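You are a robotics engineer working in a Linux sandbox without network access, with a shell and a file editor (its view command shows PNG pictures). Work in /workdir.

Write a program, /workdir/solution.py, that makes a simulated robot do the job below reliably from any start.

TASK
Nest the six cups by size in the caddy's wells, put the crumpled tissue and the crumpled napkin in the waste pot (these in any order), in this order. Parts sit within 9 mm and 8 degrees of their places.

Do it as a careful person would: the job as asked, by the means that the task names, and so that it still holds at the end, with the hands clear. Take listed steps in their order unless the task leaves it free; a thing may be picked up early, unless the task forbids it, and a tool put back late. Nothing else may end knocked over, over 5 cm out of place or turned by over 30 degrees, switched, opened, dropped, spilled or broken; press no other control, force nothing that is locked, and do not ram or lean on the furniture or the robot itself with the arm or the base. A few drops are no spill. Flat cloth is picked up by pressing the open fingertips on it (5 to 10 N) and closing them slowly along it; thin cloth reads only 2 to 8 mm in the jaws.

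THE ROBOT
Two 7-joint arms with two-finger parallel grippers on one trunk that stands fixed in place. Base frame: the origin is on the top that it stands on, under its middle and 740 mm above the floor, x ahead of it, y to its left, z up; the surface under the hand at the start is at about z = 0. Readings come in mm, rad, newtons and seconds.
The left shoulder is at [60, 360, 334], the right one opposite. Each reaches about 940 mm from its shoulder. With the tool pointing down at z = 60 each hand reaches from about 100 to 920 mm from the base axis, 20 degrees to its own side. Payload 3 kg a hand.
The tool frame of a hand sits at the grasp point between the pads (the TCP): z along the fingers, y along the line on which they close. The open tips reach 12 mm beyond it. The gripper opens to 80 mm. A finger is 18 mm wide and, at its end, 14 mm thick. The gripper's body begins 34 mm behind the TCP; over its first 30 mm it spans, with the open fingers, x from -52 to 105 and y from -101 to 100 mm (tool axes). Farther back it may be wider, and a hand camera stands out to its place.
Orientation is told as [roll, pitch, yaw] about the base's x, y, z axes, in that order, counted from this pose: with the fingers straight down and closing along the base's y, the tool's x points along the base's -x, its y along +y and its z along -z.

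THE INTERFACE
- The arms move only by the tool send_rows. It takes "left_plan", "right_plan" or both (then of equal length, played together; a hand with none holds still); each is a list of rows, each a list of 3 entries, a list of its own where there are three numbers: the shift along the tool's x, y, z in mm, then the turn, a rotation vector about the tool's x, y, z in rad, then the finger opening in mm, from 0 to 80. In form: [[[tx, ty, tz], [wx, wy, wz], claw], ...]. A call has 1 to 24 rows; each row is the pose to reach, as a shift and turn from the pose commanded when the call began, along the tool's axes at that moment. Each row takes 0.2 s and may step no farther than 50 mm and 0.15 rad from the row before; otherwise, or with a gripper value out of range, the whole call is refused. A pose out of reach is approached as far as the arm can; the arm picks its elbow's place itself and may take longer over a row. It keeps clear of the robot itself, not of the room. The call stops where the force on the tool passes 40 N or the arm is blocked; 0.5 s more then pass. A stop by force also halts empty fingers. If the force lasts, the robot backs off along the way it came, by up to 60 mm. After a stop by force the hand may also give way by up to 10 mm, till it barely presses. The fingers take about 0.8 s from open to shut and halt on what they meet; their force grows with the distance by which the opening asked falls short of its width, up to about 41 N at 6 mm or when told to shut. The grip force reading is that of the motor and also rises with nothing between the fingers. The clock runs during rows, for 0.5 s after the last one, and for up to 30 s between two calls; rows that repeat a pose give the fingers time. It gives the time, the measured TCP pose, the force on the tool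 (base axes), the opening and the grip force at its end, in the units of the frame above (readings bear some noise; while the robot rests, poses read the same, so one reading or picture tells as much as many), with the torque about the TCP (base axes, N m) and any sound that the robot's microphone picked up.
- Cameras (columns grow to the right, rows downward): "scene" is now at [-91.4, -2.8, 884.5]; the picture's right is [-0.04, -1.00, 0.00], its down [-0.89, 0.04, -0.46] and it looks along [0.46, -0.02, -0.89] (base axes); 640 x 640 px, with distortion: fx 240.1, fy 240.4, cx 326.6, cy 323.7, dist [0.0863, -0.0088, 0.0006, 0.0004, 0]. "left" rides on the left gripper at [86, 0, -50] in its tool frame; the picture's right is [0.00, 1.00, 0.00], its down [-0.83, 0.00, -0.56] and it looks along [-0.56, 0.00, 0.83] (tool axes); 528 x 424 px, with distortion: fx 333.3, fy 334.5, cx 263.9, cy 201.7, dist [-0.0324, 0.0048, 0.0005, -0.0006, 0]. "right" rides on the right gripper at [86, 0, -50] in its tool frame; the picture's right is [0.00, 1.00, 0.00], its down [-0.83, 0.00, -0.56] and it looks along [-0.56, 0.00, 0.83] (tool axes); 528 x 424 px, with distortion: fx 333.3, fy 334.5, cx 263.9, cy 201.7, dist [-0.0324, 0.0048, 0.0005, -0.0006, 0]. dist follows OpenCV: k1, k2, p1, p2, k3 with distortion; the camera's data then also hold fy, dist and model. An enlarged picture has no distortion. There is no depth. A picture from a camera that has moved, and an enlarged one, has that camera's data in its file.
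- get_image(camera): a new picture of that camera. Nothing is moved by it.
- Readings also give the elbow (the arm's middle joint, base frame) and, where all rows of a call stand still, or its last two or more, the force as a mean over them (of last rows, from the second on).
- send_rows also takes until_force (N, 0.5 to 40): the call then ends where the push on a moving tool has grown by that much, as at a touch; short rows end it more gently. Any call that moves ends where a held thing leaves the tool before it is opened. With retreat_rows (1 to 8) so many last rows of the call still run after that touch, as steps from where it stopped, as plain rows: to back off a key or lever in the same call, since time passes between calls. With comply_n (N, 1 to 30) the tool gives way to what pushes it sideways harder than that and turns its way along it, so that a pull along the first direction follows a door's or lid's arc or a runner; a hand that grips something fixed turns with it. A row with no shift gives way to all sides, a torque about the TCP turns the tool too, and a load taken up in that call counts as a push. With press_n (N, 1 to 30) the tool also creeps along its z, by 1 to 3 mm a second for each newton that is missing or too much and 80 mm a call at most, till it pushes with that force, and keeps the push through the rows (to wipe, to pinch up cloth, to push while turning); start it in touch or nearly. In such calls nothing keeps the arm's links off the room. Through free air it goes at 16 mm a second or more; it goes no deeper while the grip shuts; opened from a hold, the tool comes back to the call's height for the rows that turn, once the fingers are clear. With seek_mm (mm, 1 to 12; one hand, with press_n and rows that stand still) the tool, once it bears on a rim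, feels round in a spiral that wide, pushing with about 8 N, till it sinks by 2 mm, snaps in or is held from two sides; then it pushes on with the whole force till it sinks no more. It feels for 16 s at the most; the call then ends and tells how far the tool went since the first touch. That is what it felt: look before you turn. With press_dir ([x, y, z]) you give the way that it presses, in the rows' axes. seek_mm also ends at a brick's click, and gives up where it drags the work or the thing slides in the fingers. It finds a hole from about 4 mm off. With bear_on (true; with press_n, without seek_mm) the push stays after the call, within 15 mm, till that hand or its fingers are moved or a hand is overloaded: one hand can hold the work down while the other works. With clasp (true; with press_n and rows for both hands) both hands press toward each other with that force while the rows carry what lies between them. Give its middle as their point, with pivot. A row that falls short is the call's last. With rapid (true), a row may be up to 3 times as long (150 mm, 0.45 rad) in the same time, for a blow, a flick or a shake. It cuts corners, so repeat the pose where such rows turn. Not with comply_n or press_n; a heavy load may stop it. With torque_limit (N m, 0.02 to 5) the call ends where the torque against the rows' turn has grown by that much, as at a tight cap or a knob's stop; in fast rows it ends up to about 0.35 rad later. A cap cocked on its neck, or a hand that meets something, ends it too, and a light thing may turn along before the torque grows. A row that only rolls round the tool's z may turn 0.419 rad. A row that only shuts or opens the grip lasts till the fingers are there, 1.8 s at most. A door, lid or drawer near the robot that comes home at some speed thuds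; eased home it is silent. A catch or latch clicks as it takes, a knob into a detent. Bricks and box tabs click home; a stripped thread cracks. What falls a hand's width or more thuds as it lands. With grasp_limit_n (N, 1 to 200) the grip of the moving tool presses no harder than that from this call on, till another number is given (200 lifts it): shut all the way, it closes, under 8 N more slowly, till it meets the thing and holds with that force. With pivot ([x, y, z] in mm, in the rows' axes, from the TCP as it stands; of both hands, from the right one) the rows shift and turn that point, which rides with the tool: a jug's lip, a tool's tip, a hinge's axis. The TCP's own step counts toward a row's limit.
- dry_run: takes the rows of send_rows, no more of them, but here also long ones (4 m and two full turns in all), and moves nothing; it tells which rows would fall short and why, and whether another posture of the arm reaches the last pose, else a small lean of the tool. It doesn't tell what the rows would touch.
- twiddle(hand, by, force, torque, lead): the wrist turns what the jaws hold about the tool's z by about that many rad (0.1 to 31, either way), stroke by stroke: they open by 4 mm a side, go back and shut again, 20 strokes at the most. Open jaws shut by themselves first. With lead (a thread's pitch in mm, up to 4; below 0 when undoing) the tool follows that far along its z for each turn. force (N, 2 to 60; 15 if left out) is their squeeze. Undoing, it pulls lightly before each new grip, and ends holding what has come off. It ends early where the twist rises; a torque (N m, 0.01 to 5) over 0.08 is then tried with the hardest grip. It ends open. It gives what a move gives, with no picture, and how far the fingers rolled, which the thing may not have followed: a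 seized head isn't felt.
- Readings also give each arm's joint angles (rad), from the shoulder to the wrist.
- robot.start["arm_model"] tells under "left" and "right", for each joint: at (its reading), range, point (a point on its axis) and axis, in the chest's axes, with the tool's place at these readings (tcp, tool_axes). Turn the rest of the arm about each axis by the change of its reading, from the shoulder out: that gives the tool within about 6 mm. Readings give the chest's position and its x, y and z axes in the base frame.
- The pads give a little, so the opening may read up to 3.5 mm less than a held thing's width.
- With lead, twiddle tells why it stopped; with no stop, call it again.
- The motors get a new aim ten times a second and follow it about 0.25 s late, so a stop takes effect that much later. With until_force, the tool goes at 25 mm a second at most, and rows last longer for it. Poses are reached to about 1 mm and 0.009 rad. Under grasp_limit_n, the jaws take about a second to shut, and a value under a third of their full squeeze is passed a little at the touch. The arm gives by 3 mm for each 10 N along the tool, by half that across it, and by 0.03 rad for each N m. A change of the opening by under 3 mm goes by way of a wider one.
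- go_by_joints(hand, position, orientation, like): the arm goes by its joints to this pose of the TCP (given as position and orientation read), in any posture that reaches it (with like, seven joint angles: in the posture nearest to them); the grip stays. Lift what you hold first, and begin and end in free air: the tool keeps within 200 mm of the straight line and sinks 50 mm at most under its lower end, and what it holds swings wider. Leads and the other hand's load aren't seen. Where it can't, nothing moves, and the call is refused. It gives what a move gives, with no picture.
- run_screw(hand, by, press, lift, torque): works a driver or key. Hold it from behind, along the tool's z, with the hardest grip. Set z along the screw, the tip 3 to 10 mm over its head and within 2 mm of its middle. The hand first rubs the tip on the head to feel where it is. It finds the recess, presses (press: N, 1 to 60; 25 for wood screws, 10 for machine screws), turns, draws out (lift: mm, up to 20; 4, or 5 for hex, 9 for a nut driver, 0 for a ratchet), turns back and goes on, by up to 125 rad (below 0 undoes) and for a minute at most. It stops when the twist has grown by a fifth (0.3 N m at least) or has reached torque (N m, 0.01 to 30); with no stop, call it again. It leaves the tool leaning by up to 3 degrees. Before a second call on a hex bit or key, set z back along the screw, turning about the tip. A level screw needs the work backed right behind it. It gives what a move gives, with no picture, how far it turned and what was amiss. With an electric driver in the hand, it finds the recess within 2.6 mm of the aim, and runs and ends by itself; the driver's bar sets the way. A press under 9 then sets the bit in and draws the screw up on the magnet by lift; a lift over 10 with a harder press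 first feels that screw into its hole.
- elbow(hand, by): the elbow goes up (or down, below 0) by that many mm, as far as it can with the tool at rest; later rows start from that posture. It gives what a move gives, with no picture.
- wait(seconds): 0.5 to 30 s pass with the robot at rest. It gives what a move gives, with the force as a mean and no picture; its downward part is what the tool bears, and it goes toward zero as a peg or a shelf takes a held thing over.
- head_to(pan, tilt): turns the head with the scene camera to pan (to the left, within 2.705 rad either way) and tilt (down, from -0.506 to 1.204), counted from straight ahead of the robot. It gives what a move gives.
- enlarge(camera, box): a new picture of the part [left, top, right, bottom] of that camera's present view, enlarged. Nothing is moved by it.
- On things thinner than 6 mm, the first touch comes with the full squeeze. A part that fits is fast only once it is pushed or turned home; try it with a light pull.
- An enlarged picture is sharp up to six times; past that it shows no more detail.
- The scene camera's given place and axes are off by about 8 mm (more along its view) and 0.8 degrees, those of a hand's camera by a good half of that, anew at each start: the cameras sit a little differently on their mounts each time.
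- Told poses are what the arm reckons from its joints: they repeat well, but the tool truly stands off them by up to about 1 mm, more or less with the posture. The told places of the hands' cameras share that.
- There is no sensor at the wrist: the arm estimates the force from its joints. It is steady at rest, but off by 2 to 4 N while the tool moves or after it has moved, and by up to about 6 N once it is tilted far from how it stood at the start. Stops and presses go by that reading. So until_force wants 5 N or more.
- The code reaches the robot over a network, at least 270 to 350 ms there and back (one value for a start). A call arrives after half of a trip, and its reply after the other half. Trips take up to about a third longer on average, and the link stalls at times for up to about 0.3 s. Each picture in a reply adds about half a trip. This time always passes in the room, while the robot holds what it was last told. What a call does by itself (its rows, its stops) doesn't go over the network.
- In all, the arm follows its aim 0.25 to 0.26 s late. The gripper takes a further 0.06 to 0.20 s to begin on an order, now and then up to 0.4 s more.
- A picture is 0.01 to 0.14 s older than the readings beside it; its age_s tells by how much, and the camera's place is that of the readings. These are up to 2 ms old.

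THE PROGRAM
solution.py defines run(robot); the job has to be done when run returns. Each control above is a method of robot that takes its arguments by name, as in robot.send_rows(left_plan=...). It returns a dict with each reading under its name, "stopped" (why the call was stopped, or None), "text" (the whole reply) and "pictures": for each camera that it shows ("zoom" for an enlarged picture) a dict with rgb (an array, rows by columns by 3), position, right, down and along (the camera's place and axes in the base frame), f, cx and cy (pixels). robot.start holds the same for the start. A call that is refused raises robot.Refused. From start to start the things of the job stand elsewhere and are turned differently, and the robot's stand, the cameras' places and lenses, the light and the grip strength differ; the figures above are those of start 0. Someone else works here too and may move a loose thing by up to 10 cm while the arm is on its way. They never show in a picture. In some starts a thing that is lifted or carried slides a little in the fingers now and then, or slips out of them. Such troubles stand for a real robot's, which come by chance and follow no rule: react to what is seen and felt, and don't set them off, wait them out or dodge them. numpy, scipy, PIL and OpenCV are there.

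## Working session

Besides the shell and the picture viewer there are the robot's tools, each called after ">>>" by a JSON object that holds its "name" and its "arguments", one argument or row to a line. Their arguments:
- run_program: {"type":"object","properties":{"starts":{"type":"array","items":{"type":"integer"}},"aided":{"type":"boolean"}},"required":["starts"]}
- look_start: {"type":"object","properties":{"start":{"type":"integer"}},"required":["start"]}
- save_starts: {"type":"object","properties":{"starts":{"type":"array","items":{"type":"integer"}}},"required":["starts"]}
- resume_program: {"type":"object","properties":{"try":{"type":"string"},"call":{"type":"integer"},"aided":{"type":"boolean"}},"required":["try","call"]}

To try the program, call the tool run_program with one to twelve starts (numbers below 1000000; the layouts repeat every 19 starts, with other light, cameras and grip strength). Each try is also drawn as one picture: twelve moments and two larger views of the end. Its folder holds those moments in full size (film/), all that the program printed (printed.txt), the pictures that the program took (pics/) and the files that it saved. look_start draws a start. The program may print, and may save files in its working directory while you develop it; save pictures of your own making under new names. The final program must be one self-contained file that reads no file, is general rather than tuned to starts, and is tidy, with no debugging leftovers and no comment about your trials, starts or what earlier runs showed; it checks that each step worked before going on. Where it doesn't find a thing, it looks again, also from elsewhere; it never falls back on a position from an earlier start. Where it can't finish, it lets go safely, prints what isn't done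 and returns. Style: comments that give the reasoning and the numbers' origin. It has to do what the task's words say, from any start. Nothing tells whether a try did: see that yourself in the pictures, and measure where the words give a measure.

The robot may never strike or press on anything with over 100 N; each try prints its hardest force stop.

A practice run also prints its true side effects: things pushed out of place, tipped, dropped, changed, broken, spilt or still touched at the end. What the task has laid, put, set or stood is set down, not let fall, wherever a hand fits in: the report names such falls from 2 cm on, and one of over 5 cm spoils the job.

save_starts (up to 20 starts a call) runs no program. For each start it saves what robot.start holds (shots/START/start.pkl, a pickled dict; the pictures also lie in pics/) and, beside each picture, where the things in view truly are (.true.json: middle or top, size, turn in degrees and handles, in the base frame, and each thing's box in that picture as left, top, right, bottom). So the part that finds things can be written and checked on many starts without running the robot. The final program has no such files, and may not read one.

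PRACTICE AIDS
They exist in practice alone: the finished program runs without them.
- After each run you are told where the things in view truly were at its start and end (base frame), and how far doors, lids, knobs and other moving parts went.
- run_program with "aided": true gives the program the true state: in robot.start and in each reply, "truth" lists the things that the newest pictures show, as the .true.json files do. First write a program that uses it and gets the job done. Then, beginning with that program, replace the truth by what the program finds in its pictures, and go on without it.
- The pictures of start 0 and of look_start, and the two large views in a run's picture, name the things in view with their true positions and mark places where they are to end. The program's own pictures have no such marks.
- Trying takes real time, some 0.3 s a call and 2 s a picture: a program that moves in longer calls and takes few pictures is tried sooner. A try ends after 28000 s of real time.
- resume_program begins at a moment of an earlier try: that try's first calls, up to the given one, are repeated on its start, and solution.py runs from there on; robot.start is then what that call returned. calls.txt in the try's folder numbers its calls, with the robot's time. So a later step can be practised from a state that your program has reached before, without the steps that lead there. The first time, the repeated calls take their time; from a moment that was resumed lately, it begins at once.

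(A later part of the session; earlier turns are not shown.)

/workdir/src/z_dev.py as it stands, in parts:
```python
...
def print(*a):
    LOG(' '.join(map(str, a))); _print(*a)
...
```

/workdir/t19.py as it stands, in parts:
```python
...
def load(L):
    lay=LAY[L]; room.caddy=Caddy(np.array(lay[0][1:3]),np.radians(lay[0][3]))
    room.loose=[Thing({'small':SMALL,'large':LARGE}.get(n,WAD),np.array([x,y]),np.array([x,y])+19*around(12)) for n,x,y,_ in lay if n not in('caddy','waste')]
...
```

>>> {"name": "run_program", "arguments": {
  "starts": [130,101,102,103,105,108],
  "aided": true
}}

```text
start 130: the program ran to its end; ended at 705 s after 389 calls; force stops 0; side effects: none; picture: runs/035_start130/film.png
truly, at the start (base frame, mm): cup caddy middle [329.0, -171.0, 35.0], turned 27.0 degrees; small used cup middle [223.0, -368.0, 34.0], turned -145.0 degrees; small used cup middle [549.0, -47.0, 34.0], turned -104.0 degrees; small used cup middle [555.0, -155.0, 34.0], turned 136.0 degrees; large used cup middle [316.0, 115.0, 78.0], turned 143.0 degrees; large used cup middle [463.0, 85.0, 78.0], turned -92.0 degrees; large used cup middle [463.0, -360.0, 78.0], turned 18.0 degrees; crumpled tissue middle [342.0, -318.0, 14.0], turned 76.0 degrees; waste pot top [402.0, -135.0, 14.0], turned 27.0 degrees; crumpled napkin middle [278.0, 326.0, 12.0], turned 128.0 degrees
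truly, at the end (base frame, mm): cup caddy middle [329.0, -171.0, 35.0], turned 27.0 degrees; small used cup middle [328.0, -171.0, 71.0], turned -153.0 degrees; small used cup middle [328.0, -171.0, 59.0], turned -110.0 degrees; small used cup middle [328.0, -171.0, 48.0], turned 130.0 degrees; large used cup middle [258.0, -207.0, 105.0], turned 143.0 degrees; large used cup middle [258.0, -207.0, 92.0], turned -90.0 degrees; large used cup middle [258.0, -207.0, 118.0], turned 17.0 degrees; crumpled tissue middle [382.0, -148.0, 30.0], turned 126.0 degrees; waste pot top [402.0, -135.0, 14.0], turned 27.0 degrees; crumpled napkin middle [415.0, -127.0, 26.0], turned 156.0 degrees
Setback: the fingers met something over the small cup.
Setback: the small cup is no longer where it was.
The job is done.

start 101: the program ran to its end; ended at 532 s after 284 calls; force stops 0; side effects: none; picture: runs/035_start101/film.png
truly, at the start (base frame, mm): cup caddy middle [321.0, -12.0, 35.0], turned 64.0 degrees; small used cup middle [122.0, -90.0, 34.0], turned 176.0 degrees; small used cup middle [513.0, 49.0, 34.0], turned -127.0 degrees; small used cup middle [486.0, -134.0, 34.0], turned 34.0 degrees; large used cup middle [106.0, 141.0, 78.0], turned -134.0 degrees; large used cup middle [577.0, 172.0, 78.0], turned 170.0 degrees; large used cup middle [332.0, -246.0, 78.0], turned 146.0 degrees; waste pot top [357.0, 60.0, 14.0], turned 64.0 degrees; crumpled napkin middle [314.0, 345.0, 12.0], turned -117.0 degrees
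truly, at the end (base frame, mm): cup caddy middle [321.0, -12.0, 35.0], turned 64.0 degrees; small used cup middle [321.0, -12.0, 69.0], turned 94.0 degrees; small used cup middle [321.0, -12.0, 57.0], turned -132.0 degrees; small used cup middle [321.0, -12.0, 48.0], turned 30.0 degrees; large used cup middle [287.0, -83.0, 122.0], turned -148.0 degrees; large used cup middle [287.0, -83.0, 92.0], turned 167.0 degrees; large used cup middle [287.0, -83.0, 108.0], turned 145.0 degrees; crumpled tissue middle [344.0, 44.0, 46.0], turned 63.0 degrees; waste pot top [357.0, 60.0, 14.0], turned 64.0 degrees; crumpled napkin middle [359.0, 60.0, 26.0], turned 121.0 degrees
The job is done.

start 102: the program ran to its end; ended at 590 s after 326 calls; force stops 0; side effects: none; picture: runs/035_start102/film.png
truly, at the start (base frame, mm): cup caddy middle [283.0, 4.0, 35.0], turned -94.0 degrees; small used cup middle [164.0, -144.0, 34.0], turned -69.0 degrees; small used cup middle [427.0, -52.0, 34.0], turned -99.0 degrees; small used cup middle [531.0, -14.0, 34.0], turned -152.0 degrees; large used cup middle [198.0, 239.0, 78.0], turned -61.0 degrees; large used cup middle [631.0, 148.0, 78.0], turned -40.0 degrees; large used cup middle [434.0, -255.0, 78.0], turned -18.0 degrees; crumpled tissue middle [287.0, -258.0, 14.0], turned -148.0 degrees; waste pot top [277.0, -76.0, 14.0], turned -94.0 degrees; crumpled napkin middle [509.0, 236.0, 12.0], turned 122.0 degrees
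truly, at the end (base frame, mm): cup caddy middle [283.0, 4.0, 35.0], turned -95.0 degrees; small used cup middle [282.0, 5.0, 69.0], turned -144.0 degrees; small used cup middle [282.0, 5.0, 48.0], turned -100.0 degrees; small used cup middle [282.0, 5.0, 57.0], turned -154.0 degrees; large used cup middle [290.0, 83.0, 121.0], turned -67.0 degrees; large used cup middle [290.0, 83.0, 108.0], turned -13.0 degrees; large used cup middle [290.0, 83.0, 92.0], turned -27.0 degrees; crumpled tissue middle [280.0, -60.0, 52.0], turned -95.0 degrees; waste pot top [277.0, -76.0, 14.0], turned -95.0 degrees; crumpled napkin middle [277.0, -75.0, 26.0], turned 94.0 degrees
The job is done.

start 103: the program ran to its end; ended at 588 s after 325 calls; force stops 0; side effects: none; picture: runs/035_start103/film.png
truly, at the start (base frame, mm): cup caddy middle [263.0, 58.0, 35.0], turned -88.0 degrees; small used cup middle [272.0, -240.0, 34.0], turned -179.0 degrees; small used cup middle [413.0, 139.0, 34.0], turned -71.0 degrees; small used cup middle [408.0, -85.0, 34.0], turned 35.0 degrees; large used cup middle [229.0, 326.0, 78.0], turned -122.0 degrees; large used cup middle [471.0, 273.0, 78.0], turned -89.0 degrees; large used cup middle [392.0, -212.0, 78.0], turned 92.0 degrees; crumpled tissue middle [258.0, -335.0, 14.0], turned 167.0 degrees; waste pot top [266.0, -23.0, 14.0], turned -88.0 degrees; crumpled napkin middle [360.0, 298.0, 12.0], turned 111.0 degrees
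truly, at the end (base frame, mm): cup caddy middle [263.0, 58.0, 35.0], turned -88.0 degrees; small used cup middle [262.0, 58.0, 69.0], turned 120.0 degrees; small used cup middle [262.0, 58.0, 48.0], turned -71.0 degrees; small used cup middle [262.0, 58.0, 57.0], turned 37.0 degrees; large used cup middle [260.0, 137.0, 119.0], turned -121.0 degrees; large used cup middle [260.0, 137.0, 105.0], turned -66.0 degrees; large used cup middle [260.0, 137.0, 92.0], turned 86.0 degrees; crumpled tissue middle [274.0, 2.0, 31.0], turned 177.0 degrees; waste pot top [266.0, -23.0, 14.0], turned -88.0 degrees; crumpled napkin middle [267.0, -36.0, 26.0], turned 9.0 degrees
The job is done.

start 105: the program ran to its end; ended at 546 s after 282 calls; force stops 0; side effects: none; picture: runs/035_start105/film.png
truly, at the start (base frame, mm): cup caddy middle [366.0, -40.0, 35.0], turned -87.0 degrees; small used cup middle [343.0, -313.0, 34.0], turned 10.0 degrees; small used cup middle [552.0, 0.0, 34.0], turned 81.0 degrees; small used cup middle [542.0, -96.0, 34.0], turned 168.0 degrees; large used cup middle [206.0, 187.0, 78.0], turned 51.0 degrees; large used cup middle [544.0, 176.0, 78.0], turned -158.0 degrees; large used cup middle [471.0, -281.0, 78.0], turned 58.0 degrees; crumpled tissue middle [211.0, -308.0, 14.0], turned -74.0 degrees; waste pot top [370.0, -121.0, 14.0], turned -87.0 degrees; crumpled napkin middle [405.0, 281.0, 12.0], turned -145.0 degrees
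truly, at the end (base frame, mm): cup caddy middle [366.0, -40.0, 35.0], turned -87.0 degrees; small used cup middle [366.0, -40.0, 66.0], turned 41.0 degrees; small used cup middle [366.0, -40.0, 57.0], turned 77.0 degrees; small used cup middle [366.0, -40.0, 48.0], turned 167.0 degrees; large used cup middle [362.0, 38.0, 118.0], turned 70.0 degrees; large used cup middle [362.0, 38.0, 105.0], turned -157.0 degrees; large used cup middle [362.0, 38.0, 92.0], turned 60.0 degrees; crumpled tissue middle [366.0, -102.0, 51.0], turned -25.0 degrees; waste pot top [370.0, -121.0, 14.0], turned -87.0 degrees; crumpled napkin middle [373.0, -120.0, 26.0], turned 107.0 degrees
The job is done.

start 108: the program ran to its end; ended at 574 s after 300 calls; force stops 0; side effects: none; picture: runs/035_start108/film.png
truly, at the start (base frame, mm): cup caddy middle [269.0, 72.0, 35.0], turned -82.0 degrees; small used cup middle [296.0, -134.0, 34.0], turned -157.0 degrees; small used cup middle [582.0, 77.0, 34.0], turned -138.0 degrees; small used cup middle [467.0, -5.0, 34.0], turned -154.0 degrees; large used cup middle [217.0, 298.0, 78.0], turned -127.0 degrees; large used cup middle [517.0, 225.0, 78.0], turned 176.0 degrees; large used cup middle [506.0, -152.0, 78.0], turned -30.0 degrees; crumpled tissue middle [302.0, -294.0, 14.0], turned 112.0 degrees; waste pot top [280.0, -8.0, 14.0], turned -82.0 degrees; crumpled napkin middle [387.0, 411.0, 12.0], turned -141.0 degrees
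truly, at the end (base frame, mm): cup caddy middle [269.0, 72.0, 35.0], turned -82.0 degrees; small used cup middle [268.0, 72.0, 68.0], turned -150.0 degrees; small used cup middle [268.0, 72.0, 48.0], turned -135.0 degrees; large used cup middle [258.0, 151.0, 122.0], turned -142.0 degrees; large used cup middle [258.0, 151.0, 105.0], turned 116.0 degrees; large used cup middle [258.0, 151.0, 92.0], turned -28.0 degrees; crumpled tissue middle [257.0, 6.0, 35.0], turned 116.0 degrees; waste pot top [280.0, -8.0, 14.0], turned -82.0 degrees; crumpled napkin middle [283.0, -14.0, 26.0], turned 108.0 degrees
Setback: the small cup is no longer where it was.
The job is done.
```

```bash
cd /workdir; cat lg.sh; W=200 ./lg.sh 035_start130 | head -150
```

```text
#!/bin/bash
# lg.sh RUN [extra grep -v]
grep -v "score\|contrast\|survey\|short r\|short l\|wall ${2:+\|$2}" runs/$1/log.txt | cut -c1-${W:-170}
  86.1 #40 calibrated 28 rings misfit 0.77 [('scene', 7), ('left', 9), ('right', 12)]
  94.3 #45 plan left small cup at [ 554. -154.] cost 0.7 pick yaw -2.88 lean 0.00 room 30 place yaw -2.88 lean [0. 0.] z 80 room 44 refusals 0 spot None
 107.3 #48 ring again ((0.74), (28.8)) of 1.00
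 107.3 #48 seen small cup [ 554.4 -155.5] err [-0.6 -0.5]
 111.8 #51 ring again ((0.69), (29.1)) of 0.67
 111.8 #51 seen small cup [ 553.7 -154.5] err [-1.3  0.5]
 121.9 #55 spread gap 22.1 bias 0.5
 124.3 #57 hold slid 0.5 gap 22.1
 124.3 #57    true: mid err [-0.4  0.1 -0.9] tilt 1 (seen 0.0) foot z err 0.6
 130.0 #60 hold slid 0.0 gap 22.1
 130.0 #60    true: mid err [-1.1  0.  -0.9] tilt 1 (seen 0.0) foot z err -0.4
 130.0 #60 mouth (([ 328.6, -171.5]), ([-0.5,  0.1]), (0.25), (1.0))
 133.0 #62 hold slid 0.0 gap 22.1
 133.0 #62    true: mid err [-0.5  0.1 -1.1] tilt 1 (seen 0.0) foot z err 0.4
 133.0 #62 mouth (([ 327.6, -171.4]), ([-1. ,  0.1]), (0.75), (0.61))
 137.3 #64 seated short 0.9 force [-0.7 -0.8  0.9]
 140.8 #67 stack off [0.3 1.2] rim over [  1.2  -7.8 -16.8]
 152.9 #74 plan left small cup at [548. -46.] cost 0.7 pick yaw -1.83 lean 0.00 room 27 place yaw -1.83 lean [0. 0.] z 89 room 39 refusals 0 spot None
 163.0 #76 ring again ((0.76), (28.8)) of 1.00
 163.0 #76 seen small cup [547.7 -47.3] err [-1.3 -0.3]
 167.4 #79 ring again ((0.67), (29.4)) of 0.67
 167.4 #79 seen small cup [546.9 -48.2] err [-2.1 -1.2]
 177.4 #83 spread gap 21.9 bias 1.0
 179.6 #85 hold slid 0.0 gap 21.9
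 179.6 #85    true: mid err [-0.8 -1.  -1.3] tilt 1 (seen 0.0) foot z err 0.2
 185.5 #88 hold slid 0.5 gap 21.9
 185.5 #88 mouth (([ 328.6, -171.2]), ([-0.6,  0.5]), (0.25), (1.0))
 188.2 #90 hold slid -0.5 gap 21.9
 188.2 #90    true: mid err [-0.5 -1.1 -1.1] tilt 1 (seen 0.0) foot z err -0.6
 188.2 #90 mouth (([ 328.4, -171.4]), ([-0.1, -0.2]), (0.25), (0.58))
 193.8 #92 seated short 5.1 force [-1.4 -0.4  1.1]
 197.4 #95 stack off [-0.5  1.6] rim over [12.6  3.6 -5.4]
 212.2 #102 dry left of 11: left hand would fall short: row 6, 7, 8 (row 6: the arm would meet the other arm; short by 61.0 mm and 0.052 rad; another posture of the arm reaches the last pose)
 212.2 #103 dry left of 11: left hand would fall short: row 6, 7, 8 (row 6: the arm would meet the other arm; short by 42.0 mm and 0.017 rad; another posture of the arm reaches the last pose)
 212.2 #104 dry left of 11: left hand would fall short: row 7, 8 (row 7: the arm would meet the other arm; short by 150.0 mm and 0.0 rad; another posture of the arm reaches the last pose)
 212.2 #105 dry left of 11: left hand would fall short: row 6, 7, 8 (row 6: the arm would meet the other arm; short by 61.0 mm and 0.07 rad; another posture of the arm reaches the last pose)
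 212.2 #106 dry left of 11: left hand would fall short: row 6, 7, 8 (row 6: the arm would meet the other arm; short by 4.0 mm and 0.0 rad; another posture of the arm reaches the last pose)
 212.2 #107 dry left of 11: left hand would fall short: row 7, 8 (row 7: the arm would meet the other arm; short by 150.0 mm and 0.0 rad; another posture of the arm reaches the last pose)
 212.2 #108 dry left of 11: left hand would fall short: row 7, 8 (row 7: the arm would meet the other arm; short by 138.0 mm and 0.0 rad; another posture of the arm reaches the last pose)
 212.2 #109 dry left of 11: left hand would fall short: row 6, 7, 8, 9, 10, 11 (row 6: the arm would meet the other arm; short by 39.0 mm and 0.017 rad; another posture of the arm reaches the last pos
 212.2 #110 dry left of 11: left hand would fall short: row 7, 8 (row 7: the arm would meet the other arm; short by 160.0 mm and 0.0 rad; another posture of the arm reaches the last pose)
 212.2 #111 dry left of 11: left hand would fall short: row 6, 7, 8, 9 (row 6: the arm would meet the other arm; short by 89.0 mm and 0.105 rad; another posture of the arm reaches the last pose)
 212.2 #112 dry left of 11: left hand would fall short: row 6, 7, 8 (row 6: the arm would meet the other arm; short by 10.0 mm and 0.035 rad; another posture of the arm reaches the last pose)
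 212.2 #113 dry left of 11: left hand would fall short: row 6, 7, 8 (row 6: the arm would meet the other arm; short by 52.0 mm and 0.07 rad; another posture of the arm reaches the last pose)
 212.2 #114 dry left of 11: left hand would fall short: row 6, 7, 8, 9 (row 6: the arm would meet the other arm; short by 108.0 mm and 0.052 rad; another posture of the arm reaches the last pose)
 212.2 #115 dry left of 11: left hand would fall short: row 6, 7, 8 (row 6: the arm would meet the other arm; short by 23.0 mm and 0.07 rad; another posture of the arm reaches the last pose)
 212.2 #116 dry left of 11: left hand would fall short: row 6, 7, 8 (row 6: the arm would meet the other arm; short by 20.0 mm and 0.087 rad; another posture of the arm reaches the last pose)
 212.2 #117 dry left of 11: left hand would fall short: row 6, 7, 8, 9 (row 6: the arm would meet the other arm; short by 111.0 mm and 0.087 rad; another posture of the arm reaches the last pose)
 212.2 #118 dry left of 11: left hand would fall short: row 6, 7, 8 (row 6: the arm would meet the other arm; short by 20.0 mm and 0.087 rad; another posture of the arm reaches the last pose)
 212.2 #119 dry left of 11: left hand would fall short: row 6, 7, 8 (row 6: the arm would meet the other arm; short by 60.0 mm and 0.087 rad; another posture of the arm reaches the last pose)
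 212.2 #120 dry left of 11: left hand would fall short: row 6, 7, 8 (row 6: the arm would meet the other arm; short by 23.0 mm and 0.07 rad; another posture of the arm reaches the last pose)
 212.2 #121 dry left of 11: left hand would fall short: row 6, 7, 8, 9 (row 6: the arm would meet the other arm; short by 122.0 mm and 0.995 rad; another posture of the arm reaches the last pose)
 212.2 #122 dry left of 11: left hand would fall short: row 6, 7, 8, 9 (row 6: the arm would meet the other arm; short by 89.0 mm and 0.244 rad; another posture of the arm reaches the last pose)
 212.2 #123 dry left of 11: left hand would fall short: row 6, 7, 8, 9 (row 6: the arm would meet the other arm; short by 109.0 mm and 0.105 rad; another posture of the arm reaches the last pose)
 212.2 #124 dry left of 11: left hand would fall short: row 6, 7, 8, 9 (row 6: the arm would meet the other arm; short by 109.0 mm and 0.663 rad; another posture of the arm reaches the last pose)
 212.2 #125 dry left of 11: left hand would fall short: row 6, 7, 8, 9, 10, 11 (row 6: the arm would meet the other arm; short by 104.0 mm and 0.017 rad; another posture of the arm reaches the last po
 212.2 #126 plan right small cup at [ 223. -367.] cost 8.7 pick yaw 0.00 lean 0.55 room 34 place yaw 0.00 lean [0.   0.55] z 66 room 33 refusals 0 spot [520. -80.]
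 225.6 #128 ring again ((0.71), (28.8)) of 1.00
 225.6 #128 seen small cup [ 223.2 -368.1] err [ 0.2 -0.1]
 230.2 #131 ring again ((0.4), (29.4)) of 0.43
 230.2 #131 seen small cup [ 223.2 -366.7] err [0.2 1.3]
 234.3 #134 Setback: the fingers met something over the small cup.
 248.9 #141 dry left of 11: left hand would fall short: row 6, 7, 8, 9 (row 6: the arm would meet the other arm; short by 129.0 mm and 0.105 rad; another posture of the arm reaches the last pose)
 248.9 #142 dry left of 11: left hand would fall short: row 6, 7, 8, 9 (row 6: the arm would meet the other arm; short by 128.0 mm and 0.07 rad; another posture of the arm reaches the last pose)
 248.9 #143 dry left of 11: left hand would fall short: row 7, 8 (row 7: the arm would meet the other arm; short by 173.0 mm and 0.0 rad; another posture of the arm reaches the last pose)
 248.9 #144 dry left of 11: left hand would fall short: row 6, 7, 8, 9 (row 6: the arm would meet the other arm; short by 121.0 mm and 0.122 rad; another posture of the arm reaches the last pose)
 248.9 #145 dry left of 11: left hand would fall short: row 6, 7, 8, 9 (row 6: the arm would meet the other arm; short by 119.0 mm and 0.052 rad; another posture of the arm reaches the last pose)
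 248.9 #146 dry left of 11: left hand would fall short: row 7, 8 (row 7: the arm would meet the other arm; short by 181.0 mm and 0.0 rad; another posture of the arm reaches the last pose)
 248.9 #147 dry left of 11: left hand would fall short: row 6, 7, 8 (row 6: the arm would meet the other arm; short by 12.0 mm and 0.052 rad; another posture of the arm reaches the last pose)
 248.9 #148 dry left of 11: left hand would fall short: row 6, 7, 8, 9, 10 (row 6: the arm would meet the other arm; short by 152.0 mm and 0.035 rad; another posture of the arm reaches the last pose)
 248.9 #149 dry left of 11: left hand would fall short: row 6, 7, 8 (row 6: the arm would meet the other arm; short by 36.0 mm and 0.105 rad; another posture of the arm reaches the last pose)
 248.9 #150 dry left of 11: left hand would fall short: row 6, 7, 8, 9 (row 6: the arm would meet the other arm; short by 115.0 mm and 0.14 rad; another posture of the arm reaches the last pose)
 248.9 #151 dry left of 11: left hand would fall short: row 6, 7, 8 (row 6: the arm would meet the other arm; short by 20.0 mm and 0.087 rad; another posture of the arm reaches the last pose)
 248.9 #152 dry left of 11: left hand would fall short: row 6, 7, 8, 9 (row 6: the arm would meet the other arm; short by 86.0 mm and 0.122 rad; another posture of the arm reaches the last pose)
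 248.9 #153 dry left of 11: left hand would fall short: row 6, 7, 8, 9 (row 6: the arm would meet the other arm; short by 94.0 mm and 0.279 rad; another posture of the arm reaches the last pose)
 248.9 #154 dry left of 11: left hand would fall short: row 6, 7, 8, 9, 10 (row 6: the arm would meet the other arm; short by 152.0 mm and 0.07 rad; another posture of the arm reaches the last pose)
 248.9 #155 dry left of 11: left hand would fall short: row 6, 7, 8 (row 6: the arm would meet the other arm; short by 20.0 mm and 0.087 rad; another posture of the arm reaches the last pose)
 248.9 #156 dry left of 11: left hand would fall short: row 6, 7, 8, 9 (row 6: the arm would meet the other arm; short by 151.0 mm and 0.122 rad; another posture of the arm reaches the last pose)
 248.9 #157 dry left of 11: left hand would fall short: row 6, 7, 8, 9 (row 6: the arm would meet the other arm; short by 31.0 mm and 0.14 rad; another posture of the arm reaches the last pose)
 248.9 #158 dry left of 11: left hand would fall short: row 6, 7, 8, 9 (row 6: the arm would meet the other arm; short by 112.0 mm and 0.314 rad; another posture of the arm reaches the last pose)
 248.9 #159 dry left of 11: left hand would fall short: row 6, 7, 8, 9 (row 6: the arm would meet the other arm; short by 86.0 mm and 0.122 rad; another posture of the arm reaches the last pose)
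 248.9 #160 dry left of 11: left hand would fall short: row 6, 7, 8, 9 (row 6: the arm would meet the other arm; short by 162.0 mm and 1.326 rad; another posture of the arm reaches the last pose)
 248.9 #161 dry left of 11: left hand would fall short: row 6, 7, 8, 9 (row 6: the arm would meet the other arm; short by 128.0 mm and 0.332 rad; another posture of the arm reaches the last pose)
 248.9 #162 dry left of 11: left hand would fall short: row 6, 7, 8, 9 (row 6: the arm would meet the other arm; short by 138.0 mm and 0.14 rad; another posture of the arm reaches the last pose)
 248.9 #163 dry left of 11: left hand would fall short: row 6, 7, 8, 9 (row 6: the arm would meet the other arm; short by 157.0 mm and 0.942 rad; another posture of the arm reaches the last pose)
 248.9 #164 dry left of 11: left hand would fall short: row 6, 7, 8 (row 6: the arm would meet the other arm; short by 25.0 mm and 0.087 rad; another posture of the arm reaches the last pose)
 248.9 #165 plan right small cup at [ 223. -367.] cost 9.0 pick yaw -0.00 lean 0.55 room 33 place yaw 0.00 lean [0.   0.55] z 66 room 33 refusals 0 spot [520. -80.]
 262.2 #167 ring again ((0.7), (28.8)) of 0.97
 262.2 #167 seen small cup [ 222.3 -366.7] err [-0.7  1.3]
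 267.1 #170 ring again ((0.36), (29.4)) of 0.43
 267.1 #170 seen small cup [ 223.  -366.4] err [-0.   1.6]
 277.3 #173 spread gap 18.9 bias None
 279.0 #175 hold slid None gap 20.8
 279.0 #175    true: mid err [ 1.   0.5 -0.4] tilt 5 (seen 0.0) foot z err 3.1
 303.9 #187 plan left small cup at [514. -79.] cost 0.6 pick yaw -2.09 lean 0.00 room 33 place yaw -2.09 lean [0. 0.] z 98 room 39 refusals 0 spot None
 314.0 #189 ring again ((0.94), (28.8)) of 1.00
 314.0 #189 seen small cup [513.3 -80.1] err [-0.7 -0.1]
 318.5 #192 ring again None of 0.66
 318.5 #192 Setback: the small cup is no longer where it was.
 328.7 #198 plan left small cup at [ 532. -161.] cost 1.0 pick yaw -3.14 lean 0.00 room 45 place yaw -3.14 lean [0. 0.] z 98 room 39 refusals 0 spot None
 341.2 #201 ring again ((0.89), (29.1)) of 1.00
 341.2 #201 seen small cup [ 532.4 -161.7] err [-0.6  0.3]
 345.8 #204 ring again ((0.66), (29.4)) of 0.66
 345.8 #204 seen small cup [ 531.6 -161.3] err [-1.5  0.7]
 356.0 #208 spread gap 22.1 bias 0.0
 358.2 #210 hold slid 0.5 gap 22.1
 358.2 #210    true: mid err [-1.   0.1 -0.3] tilt 1 (seen 0.0) foot z err 0.2
 363.7 #213 hold slid 0.0 gap 22.1
 363.7 #213    true: mid err [-1.4  0.7 -0.6] tilt 1 (seen 0.0) foot z err -0.1
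 363.7 #213 mouth (([ 328.9, -169.8]), ([-1. ,  1.9]), (0.25), (0.87))
 366.4 #215 hold slid -0.5 gap 22.1
 366.4 #215    true: mid err [-0.9  0.2 -1.5] tilt 1 (seen 0.0) foot z err 0.0
 366.4 #215 mouth (([ 328.3, -169.6]), ([-0.6,  0.2]), (0.75), (0.59))
 371.8 #217 seated short 6.5 force [-1.2 -0.4 -0.3]
 375.3 #220 stack off [-1.6  1.6] rim over [23.9 14.9  5.9]
 394.7 #228 plan left large cup at [462.  85.] cost 0.9 pick yaw -2.88 lean 0.00 room 61 place yaw -2.88 lean [0. 0.] z 165 room 98 refusals 0 spot None
 402.8 #231 ring again ((0.78), (44.6)) of 1.00
 402.8 #231 seen large cup [462.   85.2] err [-1.   0.2]
 407.3 #234 ring again ((0.61), (45.0)) of 0.70
 407.3 #234 seen large cup [462.2  85.5] err [-0.9  0.5]
 417.6 #238 spread gap 53.5 bias -1.0
 419.8 #240 hold slid 0.0 gap 53.5
 419.8 #240    true: mid err [-1.3  0.1 -0.3] tilt 0 (seen 0.0) foot z err -0.3
 426.2 #243 hold slid 0.5 gap 53.5
 426.2 #243    true: mid err [-1.4  0.4 -0.3] tilt 0 (seen 0.0) foot z err -0.3
 426.2 #243 mouth (([ 257.9, -207. ]), ([-1.9,  1. ]), (0.0), (0.68))
 429.2 #245 hold slid 0.0 gap 53.5
 429.2 #245    true: mid err [-0.2  0.3 -0.6] tilt 0 (seen 0.0) foot z err 0.4
 429.2 #245 mouth (([ 257.1, -206.8]), ([-0.8,  0.2]), (0.75), (0.49))
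 433.6 #247 seated short 1.2 force [-1.1 -1.8  2.2]
 437.7 #250 stack off [-2.5  1.6] rim over [  0. -13. -26.]
 456.4 #258 dry left of 8: left hand would fall short: row 8 (row 8: the arm would meet the other arm; short by 146.0 mm and 0.0 rad; another posture of the arm reaches the last pose)
 456.4 #259 dry left of 8: left hand would fall short: row 7, 8 (row 7: the arm would meet the other arm; short by 20.0 mm and 0.14 rad; another posture of the arm reaches the last pose)
 456.4 #260 plan left large cup at [314. 115.] cost 3.3 pick yaw -2.36 lean 0.00 room 155 place yaw -2.36 lean [0. 0.] z 178 room 41 refusals 2 spot None
 464.4 #263 ring again ((0.9), (44.3)) of 1.00
 464.4 #263 seen large cup [315.4 115.2] err [-0.6  0.2]
 468.9 #266 ring again ((0.68), (44.8)) of 0.70
 468.9 #266 seen large cup [314.5 114.4] err [-1.5 -0.6]
 479.1 #270 spread gap 53.5 bias -0.5
 481.2 #272 hold slid 0.0 gap 53.5
 481.2 #272    true: mid err [-1.4 -0.1 -0.8] tilt 0 (seen 0.0) foot z err 0.2
 487.7 #275 hold slid 0.0 gap 53.5
 487.7 #275    true: mid err [-0.6 -0.4  0.2] tilt 0 (seen 0.0) foot z err 0.2
 487.7 #275 mouth (([ 257.2, -206.4]), ([-2.6,  1.6]), (-0.25), (0.43))
 489.4 #277 hold slid 1.0 gap 53.5
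 489.4 #277    true: mid err [-1.4 -0.5  0.3] tilt 0 (seen 0.0) foot z err 1.3
 489.4 #277 mouth (([ 257.7, -207. ]), ([ 0.5, -0.6]), (0.25), (0.41))
 498.2 #279 seated short 3.9 force [-0.9 -0.8  0.5]
 501.8 #282 stack off [-1.6  1. ] rim over [ 15.3   2.3 -10.7]
 512.0 #288 plan right large cup at [ 463. -358.] cost 3.7 pick yaw 0.52 lean 0.30 room 106 place yaw 0.52 lean [0.  0.3] z 191 room 30 refusals 0 spot None
```

View /workdir/runs/035_start130/film.png

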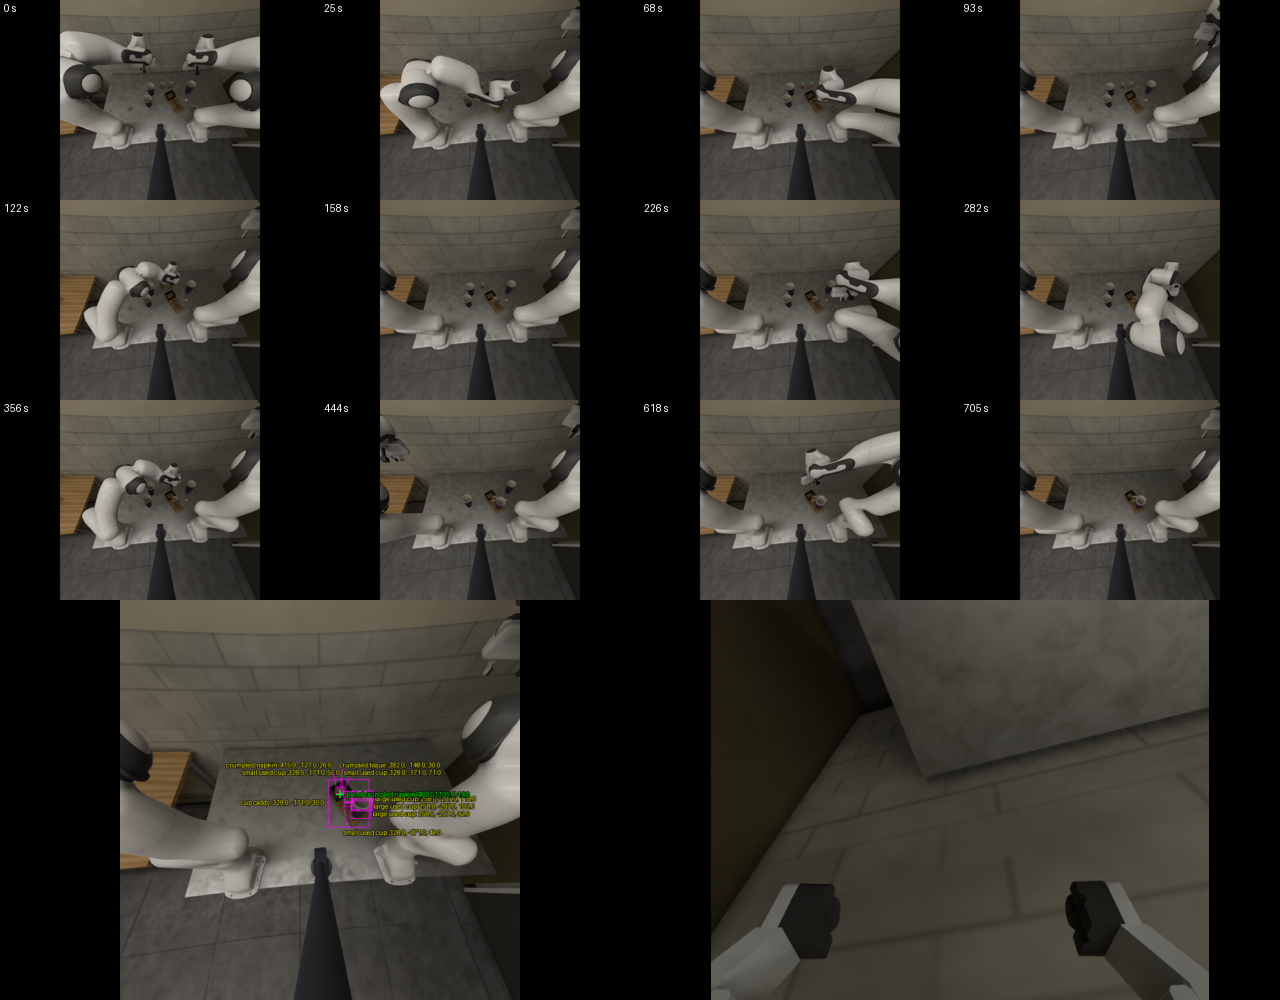

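```bash
cd /workdir; grep -n "short r\|short l\|STOP\|TEXT\|Setback\|park failed" runs/035_*/log.txt | grep -v "as much as was asked" | cut -c1-260; grep "short r\|short l" runs/035_start130/log.txt | cut -c1-250; python3 - <<'E'
import numpy as np,glob
A=np.vstack([np.load(f) for f in glob.glob('/workdir/runs/035_*/swing.npy')])
low=A[A[:,4]<130]
for a,b in ((170,200),(200,220),(220,260),(260,300),(300,400),(400,550),(550,720)):
    for nm,S in (('all',A),('low',low)):
        s=S[(S[:,7]>a)&(S[:,7]<=b)]
        if len(s): print(a,b,nm,len(s),np.percentile(s[:,8]*s[:,1],[0,5,50,95,100]).round(2),end='   ')
    print()
E
```

```text
runs/035_start105/log.txt:140: 398.4 #202 short right goal [362.8  39.1 197.7] now [363.9  40.5 191.6]: None
runs/035_start108/log.txt:59: 207.4 #104 Setback: the small cup is no longer where it was.
runs/035_start130/log.txt:85: 233.2 #133 short right goal [ 223.2 -366.7   66. ] now [ 223.  -366.4  103. ]: None
runs/035_start130/log.txt:86: 234.3 #134 Setback: the fingers met something over the small cup.
runs/035_start130/log.txt:87: 235.8 #135 short right goal [ 223.  -366.4  250. ] now [ 223.2 -366.6  151.9]: None
runs/035_start130/log.txt:129: 318.5 #192 Setback: the small cup is no longer where it was.
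 137.3 #64 short left goal [ 328.6 -171.5   79.1] now [ 328.6 -171.2   80. ]: stopped in row 4 (left hand): the force on the tool changed by as much as was asked; the commanded pose now lies on the row's line, as far along as the tool got
 193.8 #92 short left goal [ 328.6 -171.2   88.6] now [ 328.4 -171.3   93.7]: stopped in row 6 (left hand): the force on the tool changed by as much as was asked; the commanded pose now lies on the row's line, as far along as the tool got
 233.2 #133 short right goal [ 223.2 -366.7   66. ] now [ 223.  -366.4  103. ]: None
 235.8 #135 short right goal [ 223.  -366.4  250. ] now [ 223.2 -366.6  151.9]: None
 291.7 #180 short right goal [520. -80.  65.] now [519.5 -79.2  68.4]: stopped in row 4 (right hand): the force on the tool changed by as much as was asked; the commanded pose now lies on the row's line, as far along as the tool got
 371.8 #217 short left goal [ 328.9 -169.8   97.1] now [ 328.8 -170.1  103.6]: stopped in row 6 (left hand): the force on the tool changed by as much as was asked; the commanded pose now lies on the row's line, as far along as the tool got
 498.2 #279 short left goal [ 257.2 -206.4  176.8] now [ 258.  -206.9  180.7]: stopped in row 10 (left hand): the force on the tool changed by as much as was asked; the commanded pose now lies on the row's line, as far along as the tool got
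 551.4 #306 short right goal [ 258.  -205.8  186. ] now [ 257.8 -205.6  194.5]: stopped in row 10 (right hand): the force on the tool changed by as much as was asked; the commanded pose now lies on the row's line, as far along as the tool got
170 200 all 12 [-0.85 -0.85 -0.61  0.59  0.59]   170 200 low 9 [-0.85 -0.85 -0.61  0.59  0.59]   
200 220 all 17 [-0.88 -0.88 -0.62 -0.02  0.59]   200 220 low 4 [-0.88 -0.88 -0.75 -0.62 -0.62]   
220 260 all 29 [-0.66 -0.53  0.26  0.68  0.73]   220 260 low 2 [0.34 0.34 0.34 0.34 0.34]   
260 300 all 62 [-1.02 -1.   -0.08  0.29  0.52]   260 300 low 34 [-1.02 -1.   -0.05  0.37  0.52]   
300 400 all 274 [-0.8  -0.48  0.01  0.36  0.52]   300 400 low 97 [-0.52 -0.41  0.12  0.42  0.52]   
400 550 all 384 [-0.45 -0.26  0.04  0.29  0.54]   400 550 low 83 [-0.33  0.01  0.1   0.46  0.54]   
550 720 all 210 [-0.63 -0.41  0.01  0.34  0.52]   550 720 low 44 [-0.63 -0.62  0.05  0.4   0.41]   
```

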